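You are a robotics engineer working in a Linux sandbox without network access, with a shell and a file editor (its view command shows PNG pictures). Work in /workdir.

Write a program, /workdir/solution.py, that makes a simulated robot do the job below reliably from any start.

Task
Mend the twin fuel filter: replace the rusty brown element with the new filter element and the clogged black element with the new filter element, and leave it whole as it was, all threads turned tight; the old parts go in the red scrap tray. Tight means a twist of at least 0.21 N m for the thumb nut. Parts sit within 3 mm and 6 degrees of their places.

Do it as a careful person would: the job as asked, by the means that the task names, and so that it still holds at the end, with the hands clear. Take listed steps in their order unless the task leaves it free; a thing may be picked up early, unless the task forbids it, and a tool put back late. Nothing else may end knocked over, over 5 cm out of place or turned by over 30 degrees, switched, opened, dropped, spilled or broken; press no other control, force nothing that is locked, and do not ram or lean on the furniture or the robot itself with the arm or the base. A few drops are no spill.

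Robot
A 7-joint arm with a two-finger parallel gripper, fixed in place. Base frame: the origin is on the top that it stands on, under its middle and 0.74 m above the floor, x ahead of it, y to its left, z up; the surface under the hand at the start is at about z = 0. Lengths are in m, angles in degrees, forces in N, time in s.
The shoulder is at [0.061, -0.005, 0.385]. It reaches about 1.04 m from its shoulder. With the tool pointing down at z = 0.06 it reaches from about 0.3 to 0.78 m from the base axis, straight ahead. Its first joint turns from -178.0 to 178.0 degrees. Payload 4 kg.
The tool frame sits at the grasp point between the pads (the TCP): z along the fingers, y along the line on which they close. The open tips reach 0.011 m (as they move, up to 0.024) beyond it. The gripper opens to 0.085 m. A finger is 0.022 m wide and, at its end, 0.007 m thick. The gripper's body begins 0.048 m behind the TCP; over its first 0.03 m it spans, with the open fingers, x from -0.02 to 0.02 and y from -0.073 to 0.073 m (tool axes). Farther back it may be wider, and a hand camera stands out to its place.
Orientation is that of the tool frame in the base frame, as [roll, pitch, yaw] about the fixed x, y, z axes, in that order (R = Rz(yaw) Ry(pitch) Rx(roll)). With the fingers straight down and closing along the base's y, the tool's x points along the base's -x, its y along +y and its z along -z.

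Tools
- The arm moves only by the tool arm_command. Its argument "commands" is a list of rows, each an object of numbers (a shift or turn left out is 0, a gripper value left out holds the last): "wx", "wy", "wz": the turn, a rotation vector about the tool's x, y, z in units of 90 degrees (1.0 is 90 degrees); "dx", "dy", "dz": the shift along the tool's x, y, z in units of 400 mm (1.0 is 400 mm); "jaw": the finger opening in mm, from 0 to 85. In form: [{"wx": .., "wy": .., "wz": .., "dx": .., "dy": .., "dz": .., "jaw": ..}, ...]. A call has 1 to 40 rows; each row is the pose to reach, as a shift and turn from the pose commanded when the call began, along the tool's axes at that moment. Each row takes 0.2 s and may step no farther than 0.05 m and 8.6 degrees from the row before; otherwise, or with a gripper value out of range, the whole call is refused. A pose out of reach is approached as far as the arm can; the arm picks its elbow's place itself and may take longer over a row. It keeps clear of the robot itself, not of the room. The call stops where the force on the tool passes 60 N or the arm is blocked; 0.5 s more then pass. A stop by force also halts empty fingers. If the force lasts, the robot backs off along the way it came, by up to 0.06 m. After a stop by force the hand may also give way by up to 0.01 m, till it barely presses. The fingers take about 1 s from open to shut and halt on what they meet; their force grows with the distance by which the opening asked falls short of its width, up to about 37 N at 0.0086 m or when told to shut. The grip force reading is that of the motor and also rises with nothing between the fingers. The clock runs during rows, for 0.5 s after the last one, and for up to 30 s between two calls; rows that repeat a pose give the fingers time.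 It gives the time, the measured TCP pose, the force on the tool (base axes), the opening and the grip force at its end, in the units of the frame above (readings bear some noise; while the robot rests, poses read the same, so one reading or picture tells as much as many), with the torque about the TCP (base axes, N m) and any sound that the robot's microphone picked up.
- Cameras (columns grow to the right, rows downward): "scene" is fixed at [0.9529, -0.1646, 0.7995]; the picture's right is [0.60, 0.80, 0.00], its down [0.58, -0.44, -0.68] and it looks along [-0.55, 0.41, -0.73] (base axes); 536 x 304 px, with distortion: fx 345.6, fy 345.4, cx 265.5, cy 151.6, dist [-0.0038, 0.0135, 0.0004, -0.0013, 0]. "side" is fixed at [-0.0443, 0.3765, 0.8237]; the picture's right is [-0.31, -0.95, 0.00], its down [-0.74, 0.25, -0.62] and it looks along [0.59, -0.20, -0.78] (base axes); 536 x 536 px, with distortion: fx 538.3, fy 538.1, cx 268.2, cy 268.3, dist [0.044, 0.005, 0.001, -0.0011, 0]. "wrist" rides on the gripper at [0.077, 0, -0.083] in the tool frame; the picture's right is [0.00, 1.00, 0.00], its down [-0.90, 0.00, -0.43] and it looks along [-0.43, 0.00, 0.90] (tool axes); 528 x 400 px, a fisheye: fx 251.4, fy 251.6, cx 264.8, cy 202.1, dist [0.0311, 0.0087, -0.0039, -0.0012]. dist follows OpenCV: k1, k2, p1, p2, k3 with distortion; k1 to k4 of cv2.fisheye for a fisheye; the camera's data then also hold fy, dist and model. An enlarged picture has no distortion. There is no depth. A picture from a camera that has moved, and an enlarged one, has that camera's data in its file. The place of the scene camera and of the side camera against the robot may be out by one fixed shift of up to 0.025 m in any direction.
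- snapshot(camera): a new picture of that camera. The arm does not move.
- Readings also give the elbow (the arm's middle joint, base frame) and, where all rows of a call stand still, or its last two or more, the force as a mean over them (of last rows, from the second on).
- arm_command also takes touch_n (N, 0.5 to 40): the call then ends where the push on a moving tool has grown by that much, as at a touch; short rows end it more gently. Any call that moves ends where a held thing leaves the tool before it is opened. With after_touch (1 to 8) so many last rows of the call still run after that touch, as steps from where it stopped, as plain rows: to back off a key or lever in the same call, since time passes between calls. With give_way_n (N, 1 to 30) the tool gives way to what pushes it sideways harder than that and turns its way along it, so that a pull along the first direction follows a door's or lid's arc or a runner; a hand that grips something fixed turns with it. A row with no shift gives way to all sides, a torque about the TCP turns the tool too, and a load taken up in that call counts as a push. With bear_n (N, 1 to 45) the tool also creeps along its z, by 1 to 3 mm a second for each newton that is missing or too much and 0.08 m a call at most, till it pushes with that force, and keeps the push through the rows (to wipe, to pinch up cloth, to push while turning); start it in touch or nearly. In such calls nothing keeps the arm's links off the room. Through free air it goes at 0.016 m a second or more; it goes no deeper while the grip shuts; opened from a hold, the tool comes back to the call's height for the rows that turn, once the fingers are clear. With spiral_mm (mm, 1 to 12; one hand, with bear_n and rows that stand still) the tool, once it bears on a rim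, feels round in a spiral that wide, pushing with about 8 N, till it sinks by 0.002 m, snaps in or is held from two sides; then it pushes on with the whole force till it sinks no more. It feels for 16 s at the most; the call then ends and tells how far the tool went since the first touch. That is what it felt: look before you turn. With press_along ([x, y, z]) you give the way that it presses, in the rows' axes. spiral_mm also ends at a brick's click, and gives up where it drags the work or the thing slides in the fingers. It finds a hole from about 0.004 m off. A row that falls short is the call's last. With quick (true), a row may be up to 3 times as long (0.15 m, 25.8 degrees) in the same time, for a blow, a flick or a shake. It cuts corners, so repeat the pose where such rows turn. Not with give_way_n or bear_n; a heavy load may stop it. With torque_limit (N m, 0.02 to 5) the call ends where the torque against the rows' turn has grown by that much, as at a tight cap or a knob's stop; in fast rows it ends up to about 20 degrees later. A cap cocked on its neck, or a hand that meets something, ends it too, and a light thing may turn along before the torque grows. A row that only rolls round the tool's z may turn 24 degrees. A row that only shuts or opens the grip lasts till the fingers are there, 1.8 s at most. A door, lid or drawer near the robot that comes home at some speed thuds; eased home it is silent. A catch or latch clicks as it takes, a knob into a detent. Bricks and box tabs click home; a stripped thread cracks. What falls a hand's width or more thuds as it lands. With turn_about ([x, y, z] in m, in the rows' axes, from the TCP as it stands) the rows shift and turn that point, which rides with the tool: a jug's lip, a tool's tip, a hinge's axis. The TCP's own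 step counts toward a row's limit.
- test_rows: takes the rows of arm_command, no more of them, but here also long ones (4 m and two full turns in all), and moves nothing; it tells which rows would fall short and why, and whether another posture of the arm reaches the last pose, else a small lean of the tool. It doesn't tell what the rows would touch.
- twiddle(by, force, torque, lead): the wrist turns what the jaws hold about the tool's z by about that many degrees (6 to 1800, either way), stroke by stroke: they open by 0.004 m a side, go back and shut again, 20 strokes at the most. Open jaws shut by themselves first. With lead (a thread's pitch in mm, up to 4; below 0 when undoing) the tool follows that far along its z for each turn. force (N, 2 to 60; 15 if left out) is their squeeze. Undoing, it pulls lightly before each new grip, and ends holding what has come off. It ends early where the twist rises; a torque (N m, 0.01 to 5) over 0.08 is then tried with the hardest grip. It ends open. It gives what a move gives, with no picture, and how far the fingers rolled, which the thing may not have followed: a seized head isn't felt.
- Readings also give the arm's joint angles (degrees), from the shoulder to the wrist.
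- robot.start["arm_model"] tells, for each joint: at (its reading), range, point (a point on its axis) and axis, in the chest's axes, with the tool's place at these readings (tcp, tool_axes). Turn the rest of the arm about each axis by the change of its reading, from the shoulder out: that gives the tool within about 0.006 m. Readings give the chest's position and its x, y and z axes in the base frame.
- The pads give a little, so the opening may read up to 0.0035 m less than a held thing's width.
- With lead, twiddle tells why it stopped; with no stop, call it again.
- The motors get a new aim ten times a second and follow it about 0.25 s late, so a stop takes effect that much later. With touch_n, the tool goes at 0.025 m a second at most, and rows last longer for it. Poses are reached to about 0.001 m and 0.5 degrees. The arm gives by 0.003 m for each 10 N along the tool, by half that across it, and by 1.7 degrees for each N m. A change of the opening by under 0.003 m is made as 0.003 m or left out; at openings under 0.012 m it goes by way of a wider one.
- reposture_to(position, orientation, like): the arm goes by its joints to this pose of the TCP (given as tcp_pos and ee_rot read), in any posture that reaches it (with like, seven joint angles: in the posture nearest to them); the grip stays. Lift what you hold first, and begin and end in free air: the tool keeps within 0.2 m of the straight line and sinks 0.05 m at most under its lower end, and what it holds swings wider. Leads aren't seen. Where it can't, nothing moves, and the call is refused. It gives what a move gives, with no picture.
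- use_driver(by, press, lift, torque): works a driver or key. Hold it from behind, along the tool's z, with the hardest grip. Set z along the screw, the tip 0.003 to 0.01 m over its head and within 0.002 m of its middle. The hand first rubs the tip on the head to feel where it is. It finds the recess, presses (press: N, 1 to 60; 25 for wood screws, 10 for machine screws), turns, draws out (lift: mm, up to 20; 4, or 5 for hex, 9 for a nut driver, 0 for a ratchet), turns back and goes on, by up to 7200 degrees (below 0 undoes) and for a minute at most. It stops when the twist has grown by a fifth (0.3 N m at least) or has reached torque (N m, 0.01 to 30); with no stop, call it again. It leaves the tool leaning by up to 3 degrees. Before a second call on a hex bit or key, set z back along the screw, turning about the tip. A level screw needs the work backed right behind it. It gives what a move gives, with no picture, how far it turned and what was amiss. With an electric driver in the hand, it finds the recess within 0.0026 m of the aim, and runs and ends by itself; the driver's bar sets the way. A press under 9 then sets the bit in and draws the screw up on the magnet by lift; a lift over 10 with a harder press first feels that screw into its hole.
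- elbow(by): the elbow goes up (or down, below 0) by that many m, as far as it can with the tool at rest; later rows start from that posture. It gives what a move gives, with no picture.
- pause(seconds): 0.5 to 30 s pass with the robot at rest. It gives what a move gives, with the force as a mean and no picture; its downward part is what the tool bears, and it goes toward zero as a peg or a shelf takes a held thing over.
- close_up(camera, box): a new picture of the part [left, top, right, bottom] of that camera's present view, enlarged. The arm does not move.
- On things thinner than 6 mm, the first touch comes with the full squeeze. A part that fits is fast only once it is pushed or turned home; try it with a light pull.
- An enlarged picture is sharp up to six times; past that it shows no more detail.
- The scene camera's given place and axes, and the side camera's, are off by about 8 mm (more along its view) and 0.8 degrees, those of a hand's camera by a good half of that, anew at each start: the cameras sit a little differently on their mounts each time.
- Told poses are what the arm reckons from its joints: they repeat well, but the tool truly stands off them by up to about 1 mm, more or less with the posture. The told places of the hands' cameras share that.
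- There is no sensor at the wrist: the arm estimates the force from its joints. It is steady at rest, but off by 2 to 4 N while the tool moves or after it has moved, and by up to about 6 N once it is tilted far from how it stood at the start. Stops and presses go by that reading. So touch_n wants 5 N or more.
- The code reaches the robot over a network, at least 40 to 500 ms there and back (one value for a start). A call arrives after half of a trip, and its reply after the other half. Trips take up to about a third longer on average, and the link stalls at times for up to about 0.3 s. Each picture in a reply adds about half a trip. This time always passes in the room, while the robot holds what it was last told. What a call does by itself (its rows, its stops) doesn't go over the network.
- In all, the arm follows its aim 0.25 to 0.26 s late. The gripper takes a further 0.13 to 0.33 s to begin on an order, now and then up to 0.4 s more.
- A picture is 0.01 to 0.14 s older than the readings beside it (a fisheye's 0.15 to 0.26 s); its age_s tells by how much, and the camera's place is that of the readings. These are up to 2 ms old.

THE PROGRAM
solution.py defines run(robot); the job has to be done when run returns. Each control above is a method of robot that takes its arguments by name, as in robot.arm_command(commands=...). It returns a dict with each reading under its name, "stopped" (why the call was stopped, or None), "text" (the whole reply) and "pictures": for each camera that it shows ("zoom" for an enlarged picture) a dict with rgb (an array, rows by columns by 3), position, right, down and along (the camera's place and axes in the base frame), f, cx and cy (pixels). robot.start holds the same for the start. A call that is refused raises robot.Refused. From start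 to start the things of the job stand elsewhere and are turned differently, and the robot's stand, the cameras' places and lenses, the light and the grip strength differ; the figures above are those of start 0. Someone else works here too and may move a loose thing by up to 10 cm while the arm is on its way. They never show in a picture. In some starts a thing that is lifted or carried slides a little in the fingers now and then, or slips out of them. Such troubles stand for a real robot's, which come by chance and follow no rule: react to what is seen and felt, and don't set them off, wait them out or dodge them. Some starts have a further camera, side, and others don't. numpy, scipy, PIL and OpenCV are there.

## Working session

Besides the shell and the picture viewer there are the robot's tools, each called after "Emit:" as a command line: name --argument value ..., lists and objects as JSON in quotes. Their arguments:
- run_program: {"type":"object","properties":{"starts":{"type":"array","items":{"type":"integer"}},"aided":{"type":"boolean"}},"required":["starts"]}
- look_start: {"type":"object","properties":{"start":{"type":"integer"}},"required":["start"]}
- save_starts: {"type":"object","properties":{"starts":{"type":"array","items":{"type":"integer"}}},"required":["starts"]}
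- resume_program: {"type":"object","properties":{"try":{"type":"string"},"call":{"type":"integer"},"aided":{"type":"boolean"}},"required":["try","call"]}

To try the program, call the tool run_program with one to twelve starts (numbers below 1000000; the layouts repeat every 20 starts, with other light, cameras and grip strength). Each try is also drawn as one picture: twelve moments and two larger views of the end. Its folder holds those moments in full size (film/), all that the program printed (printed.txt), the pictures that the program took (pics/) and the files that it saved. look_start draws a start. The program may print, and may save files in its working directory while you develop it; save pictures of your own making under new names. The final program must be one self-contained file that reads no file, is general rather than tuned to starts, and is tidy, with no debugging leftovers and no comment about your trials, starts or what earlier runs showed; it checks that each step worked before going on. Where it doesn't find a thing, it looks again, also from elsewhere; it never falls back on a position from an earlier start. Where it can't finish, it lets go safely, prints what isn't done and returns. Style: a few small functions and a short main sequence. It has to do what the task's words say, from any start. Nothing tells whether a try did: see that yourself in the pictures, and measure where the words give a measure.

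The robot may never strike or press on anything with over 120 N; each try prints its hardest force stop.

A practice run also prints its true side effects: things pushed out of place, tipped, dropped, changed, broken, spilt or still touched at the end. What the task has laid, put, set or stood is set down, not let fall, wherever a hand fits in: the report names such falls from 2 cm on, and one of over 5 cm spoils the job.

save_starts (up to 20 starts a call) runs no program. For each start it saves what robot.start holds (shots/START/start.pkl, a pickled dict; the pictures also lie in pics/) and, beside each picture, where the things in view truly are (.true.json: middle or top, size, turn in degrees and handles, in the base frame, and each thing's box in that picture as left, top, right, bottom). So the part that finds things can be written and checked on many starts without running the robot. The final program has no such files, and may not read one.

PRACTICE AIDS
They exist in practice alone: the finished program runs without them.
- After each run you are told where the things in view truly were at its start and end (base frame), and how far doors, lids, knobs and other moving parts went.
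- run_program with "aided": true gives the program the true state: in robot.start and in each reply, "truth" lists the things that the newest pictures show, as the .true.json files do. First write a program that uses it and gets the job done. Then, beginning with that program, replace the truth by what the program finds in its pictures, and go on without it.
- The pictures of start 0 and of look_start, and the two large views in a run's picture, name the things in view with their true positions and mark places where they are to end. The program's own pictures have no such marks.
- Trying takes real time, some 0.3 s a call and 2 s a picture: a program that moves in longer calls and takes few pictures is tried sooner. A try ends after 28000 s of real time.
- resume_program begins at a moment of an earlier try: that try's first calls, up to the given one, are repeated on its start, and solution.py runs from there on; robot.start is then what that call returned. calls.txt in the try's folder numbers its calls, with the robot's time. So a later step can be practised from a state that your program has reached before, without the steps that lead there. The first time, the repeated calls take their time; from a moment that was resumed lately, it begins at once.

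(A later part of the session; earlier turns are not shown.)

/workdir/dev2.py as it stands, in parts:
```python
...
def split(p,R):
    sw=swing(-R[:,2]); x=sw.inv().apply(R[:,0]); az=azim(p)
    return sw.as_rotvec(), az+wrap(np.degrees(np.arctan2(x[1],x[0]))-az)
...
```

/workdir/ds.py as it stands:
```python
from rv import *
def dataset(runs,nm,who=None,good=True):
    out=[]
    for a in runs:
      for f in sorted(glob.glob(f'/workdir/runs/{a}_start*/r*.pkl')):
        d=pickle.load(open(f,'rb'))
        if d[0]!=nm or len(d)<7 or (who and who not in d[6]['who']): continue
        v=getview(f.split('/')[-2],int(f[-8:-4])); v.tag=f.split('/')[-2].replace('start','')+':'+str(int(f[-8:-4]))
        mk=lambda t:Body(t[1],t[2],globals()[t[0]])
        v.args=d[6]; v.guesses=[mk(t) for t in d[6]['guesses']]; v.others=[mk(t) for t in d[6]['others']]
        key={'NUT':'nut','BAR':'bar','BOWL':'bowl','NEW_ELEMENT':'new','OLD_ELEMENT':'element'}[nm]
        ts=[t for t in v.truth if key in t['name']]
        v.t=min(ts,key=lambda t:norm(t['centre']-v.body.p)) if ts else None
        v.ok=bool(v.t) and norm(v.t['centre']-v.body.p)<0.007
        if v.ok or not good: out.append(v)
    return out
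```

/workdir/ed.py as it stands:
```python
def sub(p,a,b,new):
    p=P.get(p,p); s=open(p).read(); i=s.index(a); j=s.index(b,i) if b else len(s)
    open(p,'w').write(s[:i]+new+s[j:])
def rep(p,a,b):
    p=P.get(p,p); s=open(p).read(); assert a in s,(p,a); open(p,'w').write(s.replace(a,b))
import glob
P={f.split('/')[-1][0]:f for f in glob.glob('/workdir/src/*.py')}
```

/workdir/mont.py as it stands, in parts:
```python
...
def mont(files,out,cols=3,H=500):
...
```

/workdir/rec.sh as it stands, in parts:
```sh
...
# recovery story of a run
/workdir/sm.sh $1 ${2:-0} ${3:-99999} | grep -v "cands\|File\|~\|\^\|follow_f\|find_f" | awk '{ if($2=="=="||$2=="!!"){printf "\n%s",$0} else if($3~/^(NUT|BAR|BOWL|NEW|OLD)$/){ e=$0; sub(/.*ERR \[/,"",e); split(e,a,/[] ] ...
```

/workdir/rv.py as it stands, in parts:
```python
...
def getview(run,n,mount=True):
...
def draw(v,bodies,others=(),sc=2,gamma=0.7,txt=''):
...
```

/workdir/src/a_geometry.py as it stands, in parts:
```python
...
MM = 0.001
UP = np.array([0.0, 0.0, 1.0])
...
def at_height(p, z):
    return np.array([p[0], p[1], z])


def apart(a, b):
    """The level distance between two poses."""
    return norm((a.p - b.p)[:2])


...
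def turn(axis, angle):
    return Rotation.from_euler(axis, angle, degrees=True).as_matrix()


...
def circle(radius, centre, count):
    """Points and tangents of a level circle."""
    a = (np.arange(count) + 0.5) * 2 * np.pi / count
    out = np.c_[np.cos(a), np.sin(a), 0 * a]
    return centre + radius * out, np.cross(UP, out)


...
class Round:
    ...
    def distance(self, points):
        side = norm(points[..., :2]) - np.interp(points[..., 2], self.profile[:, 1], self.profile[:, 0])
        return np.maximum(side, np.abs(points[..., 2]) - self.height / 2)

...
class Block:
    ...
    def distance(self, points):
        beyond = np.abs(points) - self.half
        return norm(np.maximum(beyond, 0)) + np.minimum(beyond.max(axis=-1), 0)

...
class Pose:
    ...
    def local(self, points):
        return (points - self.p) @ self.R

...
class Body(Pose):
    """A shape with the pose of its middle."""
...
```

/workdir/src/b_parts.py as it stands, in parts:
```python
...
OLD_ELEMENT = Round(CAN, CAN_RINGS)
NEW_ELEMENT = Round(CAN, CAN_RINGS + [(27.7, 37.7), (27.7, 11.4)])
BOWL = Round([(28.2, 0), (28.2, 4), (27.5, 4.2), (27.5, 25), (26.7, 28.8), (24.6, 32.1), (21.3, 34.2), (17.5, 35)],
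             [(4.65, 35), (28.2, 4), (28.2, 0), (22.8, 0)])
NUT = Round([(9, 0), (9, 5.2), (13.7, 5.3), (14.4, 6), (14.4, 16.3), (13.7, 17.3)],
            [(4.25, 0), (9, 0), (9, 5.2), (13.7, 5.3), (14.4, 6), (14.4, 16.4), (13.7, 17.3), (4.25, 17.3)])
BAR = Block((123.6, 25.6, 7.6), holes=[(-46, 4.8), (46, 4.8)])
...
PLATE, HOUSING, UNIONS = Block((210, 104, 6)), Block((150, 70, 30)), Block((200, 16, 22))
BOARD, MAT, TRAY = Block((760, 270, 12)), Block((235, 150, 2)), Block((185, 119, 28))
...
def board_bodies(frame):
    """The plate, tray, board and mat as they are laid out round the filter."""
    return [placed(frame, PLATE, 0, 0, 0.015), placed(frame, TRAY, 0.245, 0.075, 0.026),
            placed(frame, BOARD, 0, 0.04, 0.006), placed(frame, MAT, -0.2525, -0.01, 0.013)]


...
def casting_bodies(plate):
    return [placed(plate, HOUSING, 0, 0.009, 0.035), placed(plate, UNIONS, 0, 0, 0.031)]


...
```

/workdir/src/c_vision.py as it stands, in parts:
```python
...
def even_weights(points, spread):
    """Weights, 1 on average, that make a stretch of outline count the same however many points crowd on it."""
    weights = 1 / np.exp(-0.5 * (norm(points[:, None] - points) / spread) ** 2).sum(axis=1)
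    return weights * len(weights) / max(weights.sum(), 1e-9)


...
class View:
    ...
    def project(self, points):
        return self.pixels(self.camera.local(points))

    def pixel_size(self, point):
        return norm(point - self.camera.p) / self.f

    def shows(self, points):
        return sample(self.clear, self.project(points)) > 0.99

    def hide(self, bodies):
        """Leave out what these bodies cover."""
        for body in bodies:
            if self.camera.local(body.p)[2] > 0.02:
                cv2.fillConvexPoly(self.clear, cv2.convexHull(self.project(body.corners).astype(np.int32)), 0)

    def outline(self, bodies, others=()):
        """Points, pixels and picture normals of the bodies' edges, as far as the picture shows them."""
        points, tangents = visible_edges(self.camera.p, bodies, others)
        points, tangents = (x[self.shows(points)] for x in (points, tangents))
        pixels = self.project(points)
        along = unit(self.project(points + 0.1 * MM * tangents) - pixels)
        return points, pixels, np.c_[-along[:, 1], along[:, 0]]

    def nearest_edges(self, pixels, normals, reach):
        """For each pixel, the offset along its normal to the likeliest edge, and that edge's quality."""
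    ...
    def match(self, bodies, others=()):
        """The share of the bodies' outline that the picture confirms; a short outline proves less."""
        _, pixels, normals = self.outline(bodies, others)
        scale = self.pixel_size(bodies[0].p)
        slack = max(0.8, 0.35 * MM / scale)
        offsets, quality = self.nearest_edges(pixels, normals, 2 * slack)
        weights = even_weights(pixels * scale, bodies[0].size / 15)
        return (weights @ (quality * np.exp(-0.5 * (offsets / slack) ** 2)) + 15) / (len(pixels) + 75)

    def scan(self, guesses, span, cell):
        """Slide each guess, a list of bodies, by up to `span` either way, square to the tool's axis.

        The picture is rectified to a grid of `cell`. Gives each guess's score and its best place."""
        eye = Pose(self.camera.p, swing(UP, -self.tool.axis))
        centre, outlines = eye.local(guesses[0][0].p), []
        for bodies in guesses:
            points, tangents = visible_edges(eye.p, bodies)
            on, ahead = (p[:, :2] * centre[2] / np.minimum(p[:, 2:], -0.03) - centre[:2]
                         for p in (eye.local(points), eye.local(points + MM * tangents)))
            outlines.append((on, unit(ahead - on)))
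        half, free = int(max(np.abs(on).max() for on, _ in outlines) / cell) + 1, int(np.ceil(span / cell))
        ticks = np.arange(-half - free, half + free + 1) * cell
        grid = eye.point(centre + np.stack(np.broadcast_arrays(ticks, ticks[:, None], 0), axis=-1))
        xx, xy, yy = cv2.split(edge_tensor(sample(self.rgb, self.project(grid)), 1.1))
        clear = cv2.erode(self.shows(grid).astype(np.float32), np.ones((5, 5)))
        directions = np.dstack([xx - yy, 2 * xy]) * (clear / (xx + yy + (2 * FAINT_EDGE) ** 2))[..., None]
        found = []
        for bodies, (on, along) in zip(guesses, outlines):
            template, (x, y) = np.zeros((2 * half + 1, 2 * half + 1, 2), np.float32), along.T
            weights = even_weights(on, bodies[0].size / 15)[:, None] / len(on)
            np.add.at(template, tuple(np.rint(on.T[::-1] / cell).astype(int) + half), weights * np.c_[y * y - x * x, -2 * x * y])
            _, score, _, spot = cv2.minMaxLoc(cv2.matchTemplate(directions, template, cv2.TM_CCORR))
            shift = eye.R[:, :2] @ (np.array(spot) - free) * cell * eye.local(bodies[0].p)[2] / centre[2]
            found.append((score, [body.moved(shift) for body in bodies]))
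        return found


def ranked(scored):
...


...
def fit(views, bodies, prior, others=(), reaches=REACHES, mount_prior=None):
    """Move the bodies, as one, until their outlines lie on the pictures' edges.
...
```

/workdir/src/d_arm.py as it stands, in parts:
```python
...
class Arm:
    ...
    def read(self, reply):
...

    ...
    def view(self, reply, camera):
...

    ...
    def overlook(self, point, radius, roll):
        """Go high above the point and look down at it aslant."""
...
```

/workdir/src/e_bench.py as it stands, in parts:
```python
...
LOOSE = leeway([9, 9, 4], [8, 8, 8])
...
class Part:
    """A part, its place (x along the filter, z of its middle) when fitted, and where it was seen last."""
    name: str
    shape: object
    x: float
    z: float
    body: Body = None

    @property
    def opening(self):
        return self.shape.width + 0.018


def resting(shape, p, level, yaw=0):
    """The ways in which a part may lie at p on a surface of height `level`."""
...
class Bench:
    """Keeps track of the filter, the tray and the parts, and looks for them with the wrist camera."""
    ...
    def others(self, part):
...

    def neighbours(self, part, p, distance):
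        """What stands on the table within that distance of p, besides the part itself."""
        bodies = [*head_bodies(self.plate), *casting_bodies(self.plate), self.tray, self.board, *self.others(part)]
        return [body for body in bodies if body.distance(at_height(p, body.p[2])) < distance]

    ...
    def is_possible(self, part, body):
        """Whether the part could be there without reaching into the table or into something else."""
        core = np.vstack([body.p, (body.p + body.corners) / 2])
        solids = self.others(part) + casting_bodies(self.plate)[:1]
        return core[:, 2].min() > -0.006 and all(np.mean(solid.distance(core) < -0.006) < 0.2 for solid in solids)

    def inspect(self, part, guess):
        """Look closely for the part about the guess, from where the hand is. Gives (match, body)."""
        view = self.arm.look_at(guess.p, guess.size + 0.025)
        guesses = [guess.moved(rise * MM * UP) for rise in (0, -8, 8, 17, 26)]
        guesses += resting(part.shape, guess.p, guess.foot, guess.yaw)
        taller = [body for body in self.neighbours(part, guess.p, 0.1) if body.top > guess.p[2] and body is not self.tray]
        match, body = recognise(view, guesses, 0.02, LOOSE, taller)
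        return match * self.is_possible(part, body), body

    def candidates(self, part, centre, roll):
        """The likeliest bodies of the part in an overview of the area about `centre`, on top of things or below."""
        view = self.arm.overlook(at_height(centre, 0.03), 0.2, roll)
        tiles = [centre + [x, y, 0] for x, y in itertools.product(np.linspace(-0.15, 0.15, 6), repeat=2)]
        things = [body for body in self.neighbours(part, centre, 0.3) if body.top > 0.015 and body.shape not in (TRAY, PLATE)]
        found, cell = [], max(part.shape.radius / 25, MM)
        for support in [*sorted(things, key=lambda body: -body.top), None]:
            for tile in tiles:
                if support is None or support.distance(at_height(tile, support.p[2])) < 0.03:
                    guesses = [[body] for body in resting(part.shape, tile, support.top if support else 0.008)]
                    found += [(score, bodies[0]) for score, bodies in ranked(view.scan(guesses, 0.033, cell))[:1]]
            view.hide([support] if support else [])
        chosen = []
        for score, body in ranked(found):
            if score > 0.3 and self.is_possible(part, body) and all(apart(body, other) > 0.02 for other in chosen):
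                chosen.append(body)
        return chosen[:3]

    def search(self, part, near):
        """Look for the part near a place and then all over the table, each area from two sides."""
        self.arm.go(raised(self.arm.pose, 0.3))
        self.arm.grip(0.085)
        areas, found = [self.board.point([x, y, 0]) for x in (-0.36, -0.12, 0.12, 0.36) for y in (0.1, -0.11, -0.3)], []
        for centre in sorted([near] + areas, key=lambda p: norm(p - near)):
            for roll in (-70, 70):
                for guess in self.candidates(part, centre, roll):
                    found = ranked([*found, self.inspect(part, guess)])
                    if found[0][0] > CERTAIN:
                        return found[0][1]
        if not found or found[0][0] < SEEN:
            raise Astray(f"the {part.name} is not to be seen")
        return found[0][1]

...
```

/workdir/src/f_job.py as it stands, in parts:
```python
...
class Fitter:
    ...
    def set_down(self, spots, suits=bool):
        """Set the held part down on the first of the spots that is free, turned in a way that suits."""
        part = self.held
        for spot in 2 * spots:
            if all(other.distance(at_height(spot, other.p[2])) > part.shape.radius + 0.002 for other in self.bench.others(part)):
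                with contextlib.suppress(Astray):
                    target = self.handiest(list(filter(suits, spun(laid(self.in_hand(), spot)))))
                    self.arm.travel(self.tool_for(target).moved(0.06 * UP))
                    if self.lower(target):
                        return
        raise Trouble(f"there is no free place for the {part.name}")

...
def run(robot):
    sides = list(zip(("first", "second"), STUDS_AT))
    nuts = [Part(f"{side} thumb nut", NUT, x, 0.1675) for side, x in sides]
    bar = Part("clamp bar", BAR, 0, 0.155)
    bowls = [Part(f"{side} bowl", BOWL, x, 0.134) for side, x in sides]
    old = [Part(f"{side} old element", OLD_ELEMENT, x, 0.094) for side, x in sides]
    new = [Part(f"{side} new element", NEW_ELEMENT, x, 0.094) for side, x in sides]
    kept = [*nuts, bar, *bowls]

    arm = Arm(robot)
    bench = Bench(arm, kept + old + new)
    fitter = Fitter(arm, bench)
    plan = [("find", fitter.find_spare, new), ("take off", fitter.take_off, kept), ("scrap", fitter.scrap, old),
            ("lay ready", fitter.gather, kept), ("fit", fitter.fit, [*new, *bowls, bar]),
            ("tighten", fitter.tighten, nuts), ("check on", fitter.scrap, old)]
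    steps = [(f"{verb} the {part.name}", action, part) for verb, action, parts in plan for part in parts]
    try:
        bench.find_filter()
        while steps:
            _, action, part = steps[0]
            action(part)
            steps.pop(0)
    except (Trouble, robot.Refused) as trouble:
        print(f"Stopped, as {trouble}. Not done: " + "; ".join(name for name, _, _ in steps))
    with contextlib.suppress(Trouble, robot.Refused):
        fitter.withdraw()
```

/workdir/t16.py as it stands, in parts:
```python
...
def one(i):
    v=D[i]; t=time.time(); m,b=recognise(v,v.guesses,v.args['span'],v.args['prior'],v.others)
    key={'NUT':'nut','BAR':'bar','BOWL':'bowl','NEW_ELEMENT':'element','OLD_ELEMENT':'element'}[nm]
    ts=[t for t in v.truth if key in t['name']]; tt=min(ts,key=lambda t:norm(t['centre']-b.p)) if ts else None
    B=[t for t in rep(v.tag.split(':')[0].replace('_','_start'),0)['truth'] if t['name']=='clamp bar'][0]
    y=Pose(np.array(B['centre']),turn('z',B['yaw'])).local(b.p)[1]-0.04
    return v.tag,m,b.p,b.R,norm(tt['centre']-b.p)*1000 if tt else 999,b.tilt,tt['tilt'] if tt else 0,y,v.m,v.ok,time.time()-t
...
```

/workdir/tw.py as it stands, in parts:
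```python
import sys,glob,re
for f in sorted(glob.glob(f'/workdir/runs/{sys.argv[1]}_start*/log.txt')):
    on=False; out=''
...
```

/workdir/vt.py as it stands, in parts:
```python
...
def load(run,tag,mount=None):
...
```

View /workdir/my/a.png

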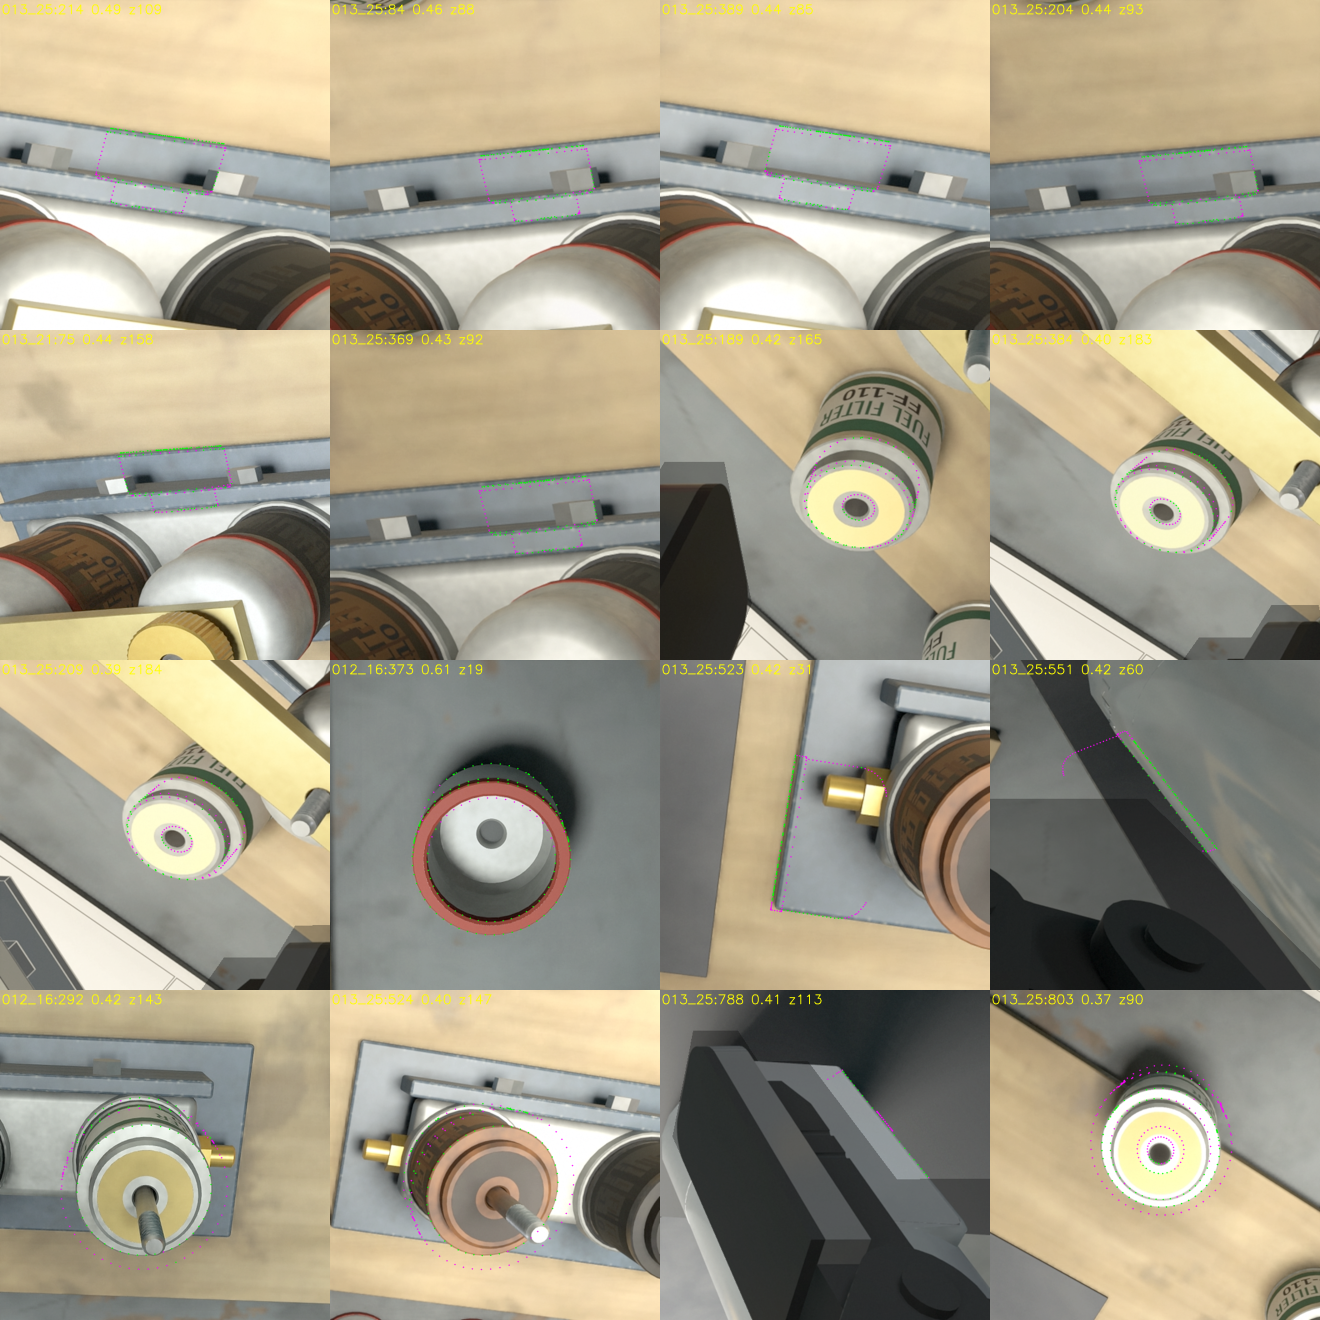

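```bash
cd /workdir && python - <<'E'
from ed import *
sub('c','''        """The share of the bodies' outline''','    def scan','''        """The share of the bodies' outline that the picture confirms.

        A short outline proves less, and so do edges that all run the same way."""
        _, pixels, normals = self.outline(bodies, others)
        scale = self.pixel_size(bodies[0].p)
        slack = max(0.8, 0.35 * MM / scale)
        offsets, quality = self.nearest_edges(pixels, normals, 2 * slack)
        ways = circle(1, 0 * UP, 16)[0][:8, :2]
        weights = 2 * (ways @ normals.T) ** 2 * even_weights(pixels * scale, bodies[0].size / 15)
        shares = (weights @ (quality * np.exp(-0.5 * (offsets / slack) ** 2)) + 15) / (weights.sum(axis=1) + 75)
        return min(np.average(shares, weights=weights.sum(axis=1) + 75), 2 * shares.min())

''')
sub('e','''        """Whether the part could be there''','    def inspect','''        """Whether the part could be there: not in the table, in something else or in the leaflet behind the board."""
        core = np.vstack([body.p, (body.p + body.corners) / 2])
        solids = self.others(part) + casting_bodies(self.plate)[:1]
        free = all(np.mean(solid.distance(core) < -0.003) < 0.3 for solid in solids)
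        return free and core[:, 2].min() > -0.006 and self.board.local(body.p)[1] < 0.21

''')
E
cat > t18.py <<'E'
from ds import *
import multiprocessing as mp
cv2.setNumThreads(1)
SH={'thumb nut':NUT,'clamp bar':BAR,'filter bowl':BOWL,'new filter element':NEW_ELEMENT,'rusty brown element':OLD_ELEMENT,'clogged black element':OLD_ELEMENT}
src=open('src/e_bench.py').read().replace('return chosen[:','self.found=found; return chosen[:99+'); exec(src)
jobs=[]
for d in sum([sorted(glob.glob(f'runs/{a}_start*')) for a in sys.argv[1:]],[]):
    run=d[5:]; name=None
    for l in open(d+'/log.txt'):
        if l.startswith('== search'): name=l.split(None,3)[3].strip()
        m=re.match(r'\s+(calibrate -> True .*\] |follow_filter [\d.]+ )\[([^\]]*)\] tilt \S+ yaw (\S+)',l)
        if m: plate=Body(np.array(m.group(2).split(),float)*MM,turn('z',float(m.group(3))),PLATE)
        if re.match(r'#\d+ look_at<overlook<candidates',l): jobs.append((run,int(l.split()[0][1:]),name,plate))
def one(j):
    run,n,name,plate=j; v=getview(run,n); out=[]
    class A: overlook=lambda s,*a:v
    parts=[Part(t['name'],SH[t['name']],0,0,Body(np.array(t['centre']),turn('z',t['yaw']),SH[t['name']])) for t in v.truth if t['name'] in SH]
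    tilts=[t['tilt'] for t in v.truth if t['name'] in SH]
    b=Bench(A(),parts); b.plate,b.tray,b.board,_=board_bodies(plate)
    centre=at_height(v.tool.p-0.04*v.tool.R[:,0],0)
    for p,tl in zip(parts,tilts):
        if np.abs(p.body.p-centre)[:2].max()<0.18 and p.body.p[2]<0.07 and v.shows(p.body.p[None])[0] and (tl>10 or (n+len(p.name))%7==0):
            t=time.time(); c=b.candidates(p,centre,0); r=[i for i,x in enumerate(c) if apart(x,p.body)<0.025]
            sc=lambda x:round([s for s,y in b.found if y is x][0],2)
            out.append((p.name[-12:],tl,r[0] if r else -1,sc(c[r[0]]) if r else 0,[sc(x) for x in c][:6],f'{run}:{n}',round(time.time()-t,1)))
    return out
with mp.Pool(2) as p: R=sum(p.map(one,jobs,1),[])
import collections
G=collections.defaultdict(list)
for r in R: G[(r[0],r[1]>45)].append(r)
for k,L in G.items():
    print(k,len(L),'ranks',dict(collections.Counter(r[2] for r in L)),'scores',np.percentile([r[3] for r in L if r[2]>=0] or [0],[0,10,50]),'n',np.mean([len(r[4]) for r in L]),'t',max(r[6] for r in L))
    print('    missed',[r[5].replace('start','') for r in L if r[2]<0][:10])
E
OMP_NUM_THREADS=1 OPENBLAS_NUM_THREADS=1 timeout 570 python t18.py 012 013
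```

```text
('thumb nut', False) 6 ranks {1: 1, 0: 4, 6: 1} scores [0.47 0.56 0.9 ] n 6.0 t 7.3
    missed []
('filter bowl', True) 3 ranks {0: 3} scores [0.7 0.7 0.7] n 6.0 t 7.1
    missed []
('lter element', False) 4 ranks {0: 4} scores [0.74 0.74 0.78] n 4.5 t 13.1
    missed []
('clamp bar', False) 1 ranks {0: 1} scores [0.62 0.62 0.62] n 6.0 t 5.2
    missed []
('filter bowl', False) 4 ranks {1: 1, 0: 3} scores [0.64 0.65 0.69] n 6.0 t 6.6
    missed []
('thumb nut', True) 29 ranks {5: 4, 1: 13, 4: 4, 0: 5, 3: 1, 2: 1, 6: 1} scores [0.43 0.46 0.53] n 5.931034482758621 t 7.3
    missed []
('rown element', True) 1 ranks {0: 1} scores [0.64 0.64 0.64] n 6.0 t 8.2
    missed []
```

```bash
cd /workdir && python - <<'E'
from ed import *
sub('e','''                    found += [(score, bodies[0]) for score''','    def search','''                    score, bodies = ranked(view.scan(guesses, 0.033, cell))[0]
                    if score > 0.3:
                        bodies = fit([view], bodies, LOOSE, reaches=(3, 2, 2))[0]
                        found.append((view.match(bodies), bodies[0]))
            view.hide([support] if support else [])
        chosen = []
        for match, body in ranked(found):
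            if match > 0.2 and self.is_possible(part, body) and all(apart(body, other) > 0.02 for other in chosen):
                chosen.append(body)
        return chosen[:4]

''')
E
sed -i 's/(n+len(p.name))%7==0/(n+len(p.name))%3==0/; s/\[:6\],f/[:9],f/' t18.py; echo "print(*[r for r in R if r[2]>1],sep='\n')" >> t18.py
OMP_NUM_THREADS=1 OPENBLAS_NUM_THREADS=1 timeout 570 python t18.py 012 013 | sed 's/np.float64//g'
```

```text
('lter element', False) 20 ranks {0: 20} scores [0.32 0.43 0.53] n 3.3 t 13.5
    missed []
('rown element', False) 2 ranks {0: 2} scores [0.47 0.48 0.5 ] n 7.0 t 10.2
    missed []
('thumb nut', False) 5 ranks {0: 5} scores [0.4  0.42 0.46] n 7.4 t 5.9
    missed []
('filter bowl', True) 2 ranks {0: 2} scores [0.41 0.42 0.47] n 8.5 t 6.8
    missed []
('lack element', False) 1 ranks {0: 1} scores [0.48 0.48 0.48] n 9.0 t 9.3
    missed []
('filter bowl', False) 11 ranks {6: 1, 0: 5, 2: 2, 5: 2, 1: 1} scores [0.25 0.28 0.36] n 7.818181818181818 t 7.3
    missed []
('thumb nut', True) 26 ranks {9: 3, 8: 2, 16: 1, 5: 2, 1: 6, -1: 3, 0: 4, 3: 1, 2: 1, 14: 1, 19: 1, 17: 1} scores [0.2  0.21 0.32] n 8.73076923076923 t 7.4
    missed ['013_25:202', '013_25:367', '013_25:586']
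('clamp bar', False) 4 ranks {0: 4} scores [0.62 0.63 0.65] n 8.5 t 5.5
    missed []
('rown element', True) 1 ranks {0: 1} scores [0.43 0.43 0.43] n 6.0 t 8.4
    missed []
('filter bowl', 0, 6, (0.38), [(0.43), (0.4), (0.39), (0.39), (0.38), (0.38), (0.38), (0.32), (0.29)], '012_start8:256', 6.6)
('filter bowl', 0, 2, (0.36), [(0.41), (0.4), (0.36), (0.35), (0.32), (0.32), (0.27), (0.23), (0.22)], '013_start21:256', 7.3)
('thumb nut', 90, 9, (0.25), [(0.37), (0.35), (0.33), (0.3), (0.3), (0.29), (0.29), (0.28), (0.26)], '013_start25:68', 6.3)
('thumb nut', 90, 8, (0.24), [(0.43), (0.42), (0.36), (0.29), (0.28), (0.28), (0.26), (0.26), (0.24)], '013_start25:73', 6.2)
('thumb nut', 90, 16, (0.21), [(0.37), (0.3), (0.29), (0.29), (0.28), (0.28), (0.27), (0.25), (0.25)], '013_start25:78', 6.6)
('thumb nut', 90, 9, (0.23), [(0.35), (0.34), (0.3), (0.29), (0.27), (0.27), (0.27), (0.26), (0.25)], '013_start25:83', 6.3)
('thumb nut', 90, 5, (0.26), [(0.37), (0.3), (0.29), (0.29), (0.29), (0.26), (0.25), (0.22), (0.22)], '013_start25:88', 5.0)
('thumb nut', 90, 9, (0.28), [(0.42), (0.34), (0.33), (0.31), (0.29), (0.29), (0.29), (0.29), (0.28)], '013_start25:187', 7.1)
('thumb nut', 90, 5, (0.32), [(0.44), (0.42), (0.4), (0.37), (0.32), (0.32), (0.31), (0.3), (0.28)], '013_start25:217', 7.4)
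('thumb nut', 90, 3, (0.22), [(0.29), (0.25), (0.25), (0.22), (0.22), (0.22), (0.21), (0.21), (0.21)], '013_start25:342', 5.1)
('thumb nut', 90, 2, (0.35), [(0.51), (0.36), (0.35), (0.33), (0.25)], '013_start25:422', 6.5)
('filter bowl', 0, 5, (0.25), [(0.33), (0.29), (0.29), (0.28), (0.27), (0.25), (0.25), (0.24), (0.23)], '013_start25:517', 6.3)
('thumb nut', 90, 14, (0.21), [(0.37), (0.33), (0.29), (0.28), (0.27), (0.26), (0.26), (0.26), (0.25)], '013_start25:610', 5.0)
('thumb nut', 90, 19, (0.2), [(0.3), (0.29), (0.29), (0.28), (0.28), (0.28), (0.26), (0.25), (0.24)], '013_start25:620', 5.4)
('thumb nut', 90, 8, (0.21), [(0.29), (0.28), (0.27), (0.27), (0.26), (0.26), (0.24), (0.24), (0.21)], '013_start25:630', 5.1)
('filter bowl', 0, 5, (0.34), [(0.43), (0.39), (0.37), (0.35), (0.34), (0.34), (0.33), (0.31), (0.27)], '013_start25:640', 6.6)
('thumb nut', 90, 17, (0.2), [(0.45), (0.35), (0.35), (0.3), (0.29), (0.28), (0.26), (0.26), (0.26)], '013_start25:743', 5.7)
('filter bowl', 0, 2, (0.3), [(0.36), (0.34), (0.3), (0.29), (0.27), (0.26), (0.26), (0.26), (0.25)], '013_start25:748', 6.2)
```

```bash
cd /workdir && python - <<'E'
from ed import *
sub('e','''                    score, bodies = ranked(view.scan(guesses, 0.033''','    def search','''                    found += [(score, bodies[0]) for score, bodies in ranked(view.scan(guesses, 0.033, cell))[:1]]
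            view.hide([support] if support else [])
        chosen = []
        for score, body in ranked(found):
            if score > 0.3 and self.is_possible(part, body) and all(apart(body, other) > 0.02 for other in chosen):
                chosen.append(body)
        return chosen[:4]

''')
E
cat > t19.py <<'E'
import sys; sys.argv=['','013']
exec(open('t18.py').read().split('def one')[0])
ims=[]
for run,n,name,plate in [j for j in jobs if j[0]=='013_start25' and j[1] in (68,73,78,187,202,743)]:
    v=getview(run,n)
    class A: overlook=lambda s,*a:v
    parts=[Part(t['name'],SH[t['name']],0,0,Body(np.array(t['centre']),turn('z',t['yaw']),SH[t['name']])) for t in v.truth if t['name'] in SH and t['tilt']<45]
    b=Bench(A(),parts); b.plate,b.tray,b.board,_=board_bodies(plate)
    c=b.candidates(Part('n',NUT,0,0),at_height(v.tool.p-0.04*v.tool.R[:,0],0),0)
    im=draw(v,[],txt=f'{n} {v.rgb.shape} f{v.f:.0f}')
    for x in c[:8]:
        s=[s for s,y in b.found if y is x][0]
        for p in v.outline([x])[1]: cv2.circle(im,tuple(int(a*2) for a in p),0,(255,0,255),-1)
        cv2.putText(im,f'{s:.2f} z{x.p[2]*1000:.0f}',tuple(int(a*2+15) for a in v.project(x.p)),0,0.6,(0,255,0),2)
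    ims.append(im)
mont(ims,'my/a.png',3,600)
E
python t19.py
```

```text
(no output)
```

View /workdir/my/a.png

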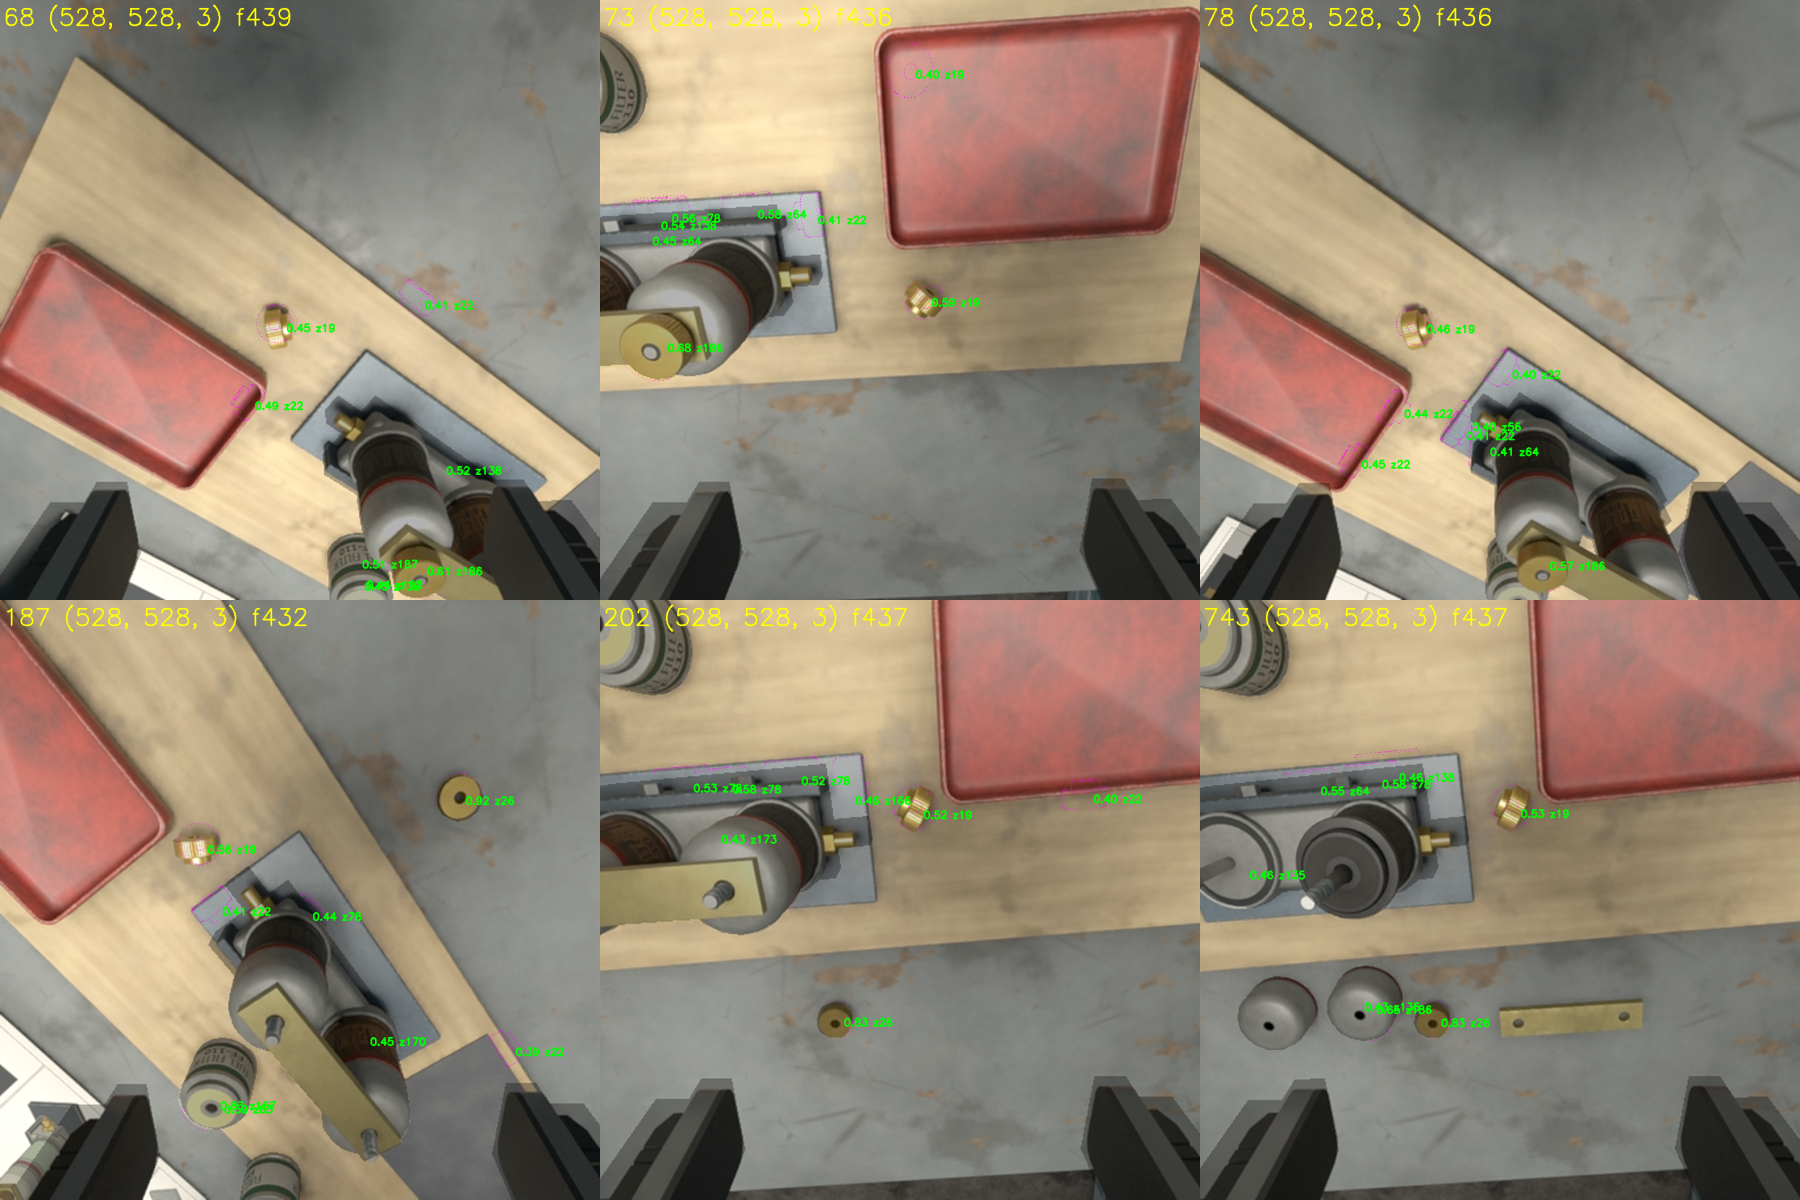

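```bash
cd /workdir && python - <<'E'
from ed import *
sub('e','''    def candidates(self''','    def search','''    def likeliest(self, part, found, count):
        """The best of some scored bodies that are possible and not at the same spot."""
        chosen = []
        for score, body in ranked(found):
            if score > 0.3 and self.is_possible(part, body) and all(apart(body, other) > 0.02 for _, other in chosen):
                chosen.append((score, body))
        return chosen[:count]

    def candidates(self, part, centre, roll):
        """What may be the part in an overview of the area about `centre`, on top of things or on the table."""
        def sightings(tiles, level):
            for tile in tiles:
                guesses = [[body] for body in resting(part.shape, tile, level)]
                score, (body,) = ranked(view.scan(guesses, 0.033, max(part.shape.radius / 25, MM)))[0]
                yield score, body

        view, on_top = self.arm.overlook(at_height(centre, 0.03), 0.2, roll), []
        tiles = [centre + [x, y, 0] for x, y in itertools.product(np.linspace(-0.15, 0.15, 6), repeat=2)]
        for thing in sorted(self.neighbours(part, centre, 0.3), key=lambda body: -body.top):
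            if thing.shape not in (BOARD, TRAY, PLATE):
                found = sightings([tile for tile in tiles if thing.beside(tile) < 0.03], thing.top)
                on_top += [(score, body) for score, body in found if thing.beside(body.p) < 0.3 * part.shape.radius]
                view.hide([thing])
        found = self.likeliest(part, sightings(tiles, 0.008), 3) + self.likeliest(part, on_top, 2)
        return [body for _, body in ranked(found)]

''')
rep('a','''    @property
    def corners(self):
        return self.point''','''    def beside(self, p):
        """How far to the side of the body a point lies."""
        return self.distance(at_height(p, self.p[2]))

    @property
    def corners(self):
        return self.point''')
rep('e','body.distance(at_height(p, body.p[2])) < distance','body.beside(p) < distance')
rep('f','other.distance(at_height(spot, other.p[2]))','other.beside(spot)')
E
sed -i "s/^src=.*/src=open('src\/e_bench.py').read().replace('return [body for _, body in ranked(found)]','self.found=found; return [body for _, body in ranked(found)]'); exec(src)/" t18.py
OMP_NUM_THREADS=1 OPENBLAS_NUM_THREADS=1 timeout 570 python t18.py 012 013 | sed 's/np.float64//g'
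```

```text
('lter element', False) 20 ranks {0: 20} scores [0.53 0.62 0.74] n 3.0 t 13.6
    missed []
('rown element', False) 2 ranks {0: 2} scores [0.64 0.65 0.7 ] n 4.5 t 10.4
    missed []
('thumb nut', False) 5 ranks {1: 1, 0: 4} scores [0.83 0.85 0.89] n 4.4 t 6.1
    missed []
('filter bowl', True) 2 ranks {0: 2} scores [0.6  0.61 0.65] n 5.0 t 7.1
    missed []
('lack element', False) 1 ranks {3: 1} scores [0.4 0.4 0.4] n 5.0 t 9.4
    missed []
('filter bowl', False) 11 ranks {1: 3, 0: 8} scores [0.57 0.64 0.73] n 4.7272727272727275 t 7.8
    missed []
('thumb nut', True) 26 ranks {1: 8, 0: 8, 2: 8, -1: 1, 3: 1} scores [0.43 0.46 0.54] n 4.653846153846154 t 7.5
    missed ['013_25:332']
('clamp bar', False) 4 ranks {0: 4} scores [0.78 0.81 0.9 ] n 4.25 t 5.5
    missed []
('rown element', True) 1 ranks {0: 1} scores [0.64 0.64 0.64] n 5.0 t 8.6
    missed []
('lack element', 0, 3, 0.4, [0.5, 0.44, 0.41, 0.4, 0.39], '012_start8:249', 9.4)
('thumb nut', 90, 2, 0.46, [0.57, 0.52, 0.46, 0.41, 0.4], '013_start25:83', 6.4)
('thumb nut', 90, 2, 0.56, [0.92, 0.59, 0.56, 0.41, 0.39], '013_start25:187', 7.2)
('thumb nut', 90, 2, 0.52, [0.83, 0.55, 0.52, 0.4, 0.4], '013_start25:202', 6.4)
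('thumb nut', 90, 2, 0.51, [0.6, 0.57, 0.51, 0.41, 0.41], '013_start25:217', 7.4)
('thumb nut', 90, 2, 0.51, [0.84, 0.54, 0.51, 0.41, 0.39], '013_start25:367', 6.3)
('thumb nut', 90, 2, 0.56, [0.61, 0.57, 0.56, 0.42, 0.41], '013_start25:586', 6.3)
('thumb nut', 90, 3, 0.43, [0.66, 0.45, 0.44, 0.43, 0.41], '013_start25:610', 5.1)
('thumb nut', 90, 2, 0.46, [0.57, 0.48, 0.46, 0.45, 0.42], '013_start25:620', 5.4)
('thumb nut', 90, 2, 0.53, [0.83, 0.55, 0.53, 0.41, 0.39], '013_start25:743', 6.2)
```

```bash
cd /workdir && grep -n "turn_over" runs/013_start25/log.txt | head -3; python - <<'E'
import pickle,numpy as np
np.set_printoptions(precision=0,suppress=True,linewidth=200)
L=[l for l in open('/workdir/runs/013_start25/log.txt') if l[0]=='#']
for n in range(98,142):
    r=pickle.load(open(f'/workdir/runs/013_start25/c{n:04d}.pkl','rb'))
    if 'tcp_pos' in r: print(L[n-1].split('s p[')[0][:28],np.array(r['tcp_pos'])*1000,np.array(r['ee_rot']),np.array(r['joint angles']),np.array(r['wrist_force']),(r['stopped'] or '')[:20],'REACH' if 'out of reach' in r['text'] else '')
r=pickle.load(open(f'/workdir/runs/013_start25/c0451.pkl','rb')); print(r.keys(), r['stopped'])
E
```

```text
126:== turn_over first thumb nut
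144:== turn_over first thumb nut
224:== turn_over second thumb nut
#98 send<go 13  232.4 [ 407. -272.   93.] [180.  -0.   2.] [-57.  49. -29. 107.  41.  34.   4.] [-0.  1.  1.]  
#100 send<go 1  233.7 [ 408. -272.   93.] [180.  -0.   2.] [-57.  50. -29. 107.  41.  34.   3.] [0. 1. 0.]  
#101 send<go 2 {'touch_n': 6 [ 407. -272.   34.] [180.  -0.   2.] [-53.  56. -22. 107.  45.  26.  -0.] [-2.  0.  2.] stopped in row 2: th 
#102 send<grip 1  238.3 [ 407. -272.   34.] [180.  -0.   2.] [-53.  56. -22. 107.  45.  26.  -0.] [-1.  0.  1.]  
#103 send<go 2  239.4 [ 407. -272.   95.] [180.  -0.   2.] [-57.  49. -28. 107.  40.  34.   4.] [ 1. -0. -0.]  
#104 send<go 1  240.3 [ 407. -272.   91.] [180.  -0.   2.] [-57.  49. -28. 107.  40.  33.   4.] [0. 1. 1.]  
#106 send<go 14  244.3 [ 449. -272.   82.] [-180.   30.    1.] [-39.  68. -28.  68.  37.  82.   6.] [1. 1. 2.]  
#107 send<go 2 {'touch_n': 8 [ 420. -272.   31.] [-180.   30.    1.] [-41.  71. -26.  74.  39.  73.   3.] [2. 0. 2.]  
#109 send<go 1 {'touch_n': 8 [ 420. -272.   30.] [180.  30.   1.] [-40.  71. -25.  74.  39.  73.   3.] [2. 1. 3.]  
#110 send<grip 1  271.4 [ 420. -272.   31.] [180.  30.   1.] [-40.  71. -25.  74.  39.  73.   3.] [2. 2. 3.]  
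#111 send<go 4  272.8 [ 420. -273.   91.] [180.  30.   1.] [-42.  65. -28.  76.  38.  78.   4.] [1. 2. 1.]  
#112 send<go 13  276.4 [ 391. -272.   60.] [-180.  -60.    1.] [-82.  74.  -6. 129.  67. -61.  27.] [ 2.  0. -2.]  
#114 send<go 1  277.7 [ 391. -272.   60.] [179. -60.   2.] [-82.  74.  -6. 129.  67. -61.  27.] [ 2.  1. -2.]  
#115 send<go 2 {'touch_n': 6 [ 392. -272.   21.] [180. -60.   1.] [-82.  80.  -5. 125.  67. -62.  29.] [-0. -1. -0.] stopped in row 2: th 
#116 send<grip 1  281.6 [ 392. -272.   21.] [180. -60.   1.] [-82.  80.  -5. 125.  67. -62.  29.] [ 0. -1. -1.]  
#117 send<go 2  282.7 [ 339. -272.   52.] [180. -60.   1.] [-89.  76.  -1. 129.  76. -62.  28.] [ 3.  0. -2.]  
#118 send<go 20  288.1 [ 408. -273.   84.] [180.  -0. -38.] [ -14.   51.   36.  109.  131.  -37. -136.] [1. 0. 1.]  
#120 send<go 10  291.4 [ 516. -156.  247.] [180.  -0. -34.] [  16.   44.   60.   94.  139.  -66. -160.] [ 1.  0. -2.]  
#122 send<go 5  293.6 [ 517. -159.  246.] [-180.    0.  -49.] [  19.   49.   71.   94.  131.  -73. -168.] [-0. -0.  0.]  
#123 send<go 2 {'touch_n': 8 [ 517. -158.  186.] [180.   0. -49.] [  18.   55.   67.   98.  126.  -67. -165.] [ 2. -0.  1.]  
#125 send<go 1 {'touch_n': 8 [ 517. -157.  187.] [180.   0. -49.] [  18.   54.   67.   98.  126.  -67. -165.] [ 1. -0.  0.]  
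#126 send<grip 1  299.6 [ 517. -157.  187.] [180.   0. -49.] [  18.   54.   67.   98.  126.  -67. -165.] [-0. -1.  1.]  
#127 send<roll 8  302.9 [ 517. -157.  187.] [180.   0. 126.] [ -4.  39.  23.  97. 160. -48. -18.] [ 2. -2.  0.]  
#128 send<grip 1  304.4 [ 517. -157.  187.] [180.   0. 126.] [ -4.  39.  23.  97. 160. -48. -18.] [ 2. -2.  0.]  
#129 send<roll 13  309.6 [ 517. -156.  187.] [-180.    0.  -74.] [  20.   88.  111.   98.   95. -111. -175.] [1. 1. 1.]  REACH
#130 send<grip 1  311.0 [ 517. -157.  187.] [-180.    0.  -74.] [  20.   88.  111.   98.   95. -111. -175.] [0. 0. 2.]  
#131 send<roll 9  314.9 [ 518. -157.  188.] [180.   0. 126.] [  6.  43.  41.  98. 146. -52.  -5.] [ 1. -2.  0.]  
#132 send<grip 1  316.2 [ 517. -156.  188.] [180.  -0. 126.] [  6.  43.  41.  97. 146. -53.  -5.] [ 1.  1. -2.]  
#133 send<roll 13  322.0 [ 516. -156.  187.] [180.   0. -74.] [  21.   88.  111.   98.   95. -110. -175.] [-0. -1.  2.]  REACH
#134 send<grip 1  323.4 [ 517. -156.  187.] [-180.    0.  -74.] [  21.   88.  111.   98.   95. -110. -175.] [ 2. -0.  2.]  
#135 send<roll 9  327.2 [ 518. -158.  188.] [180.   0. 126.] [  5.  42.  39.  98. 147. -52.  -6.] [ 3. -6.  0.]  
#136 send<grip 1  328.9 [ 519. -158.  188.] [180.   0. 126.] [  6.  42.  39.  98. 147. -52.  -6.] [ 1. -0.  0.]  
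#137 send<roll 13  333.8 [ 514. -156.  187.] [-180.    0.  -75.] [  19.   92.  116.   99.   92. -117. -175.] [-0. -0.  0.]  REACH
#138 send<grip 1  335.2 [ 517. -155.  187.] [-180.    0.  -74.] [  19.   92.  116.   98.   91. -116. -175.] [5. 0. 0.]  
#139 send<roll 9  339.0 [ 518. -158.  188.] [180.   0. 126.] [  7.  43.  42.  98. 145. -52.  -5.] [ 5. -3.  0.]  
#140 send<grip 1  340.7 [ 518. -158.  188.] [180.   0. 126.] [  7.  43.  42.  98. 145. -52.  -5.] [-1.  2. -0.]  
#141 send<roll 13  345.9 [ 514. -155.  187.] [-180.   -0.  -74.] [  19.   93.  117.   99.   91. -117. -175.] [ 1. -0.  0.]  REACH
dict_keys(['stopped', 'text', 'clock', 'tcp_pos', 'ee_rot', 'wrist_force', 'torque', 'width', 'finger_force', 'joint angles', 'elbow', 'out of reach, approached as far as the arm can', "joints allow a turn about the tool's z of", 'chest position', 'chest axes', 'truth', 'pictures', '_name']) None
```

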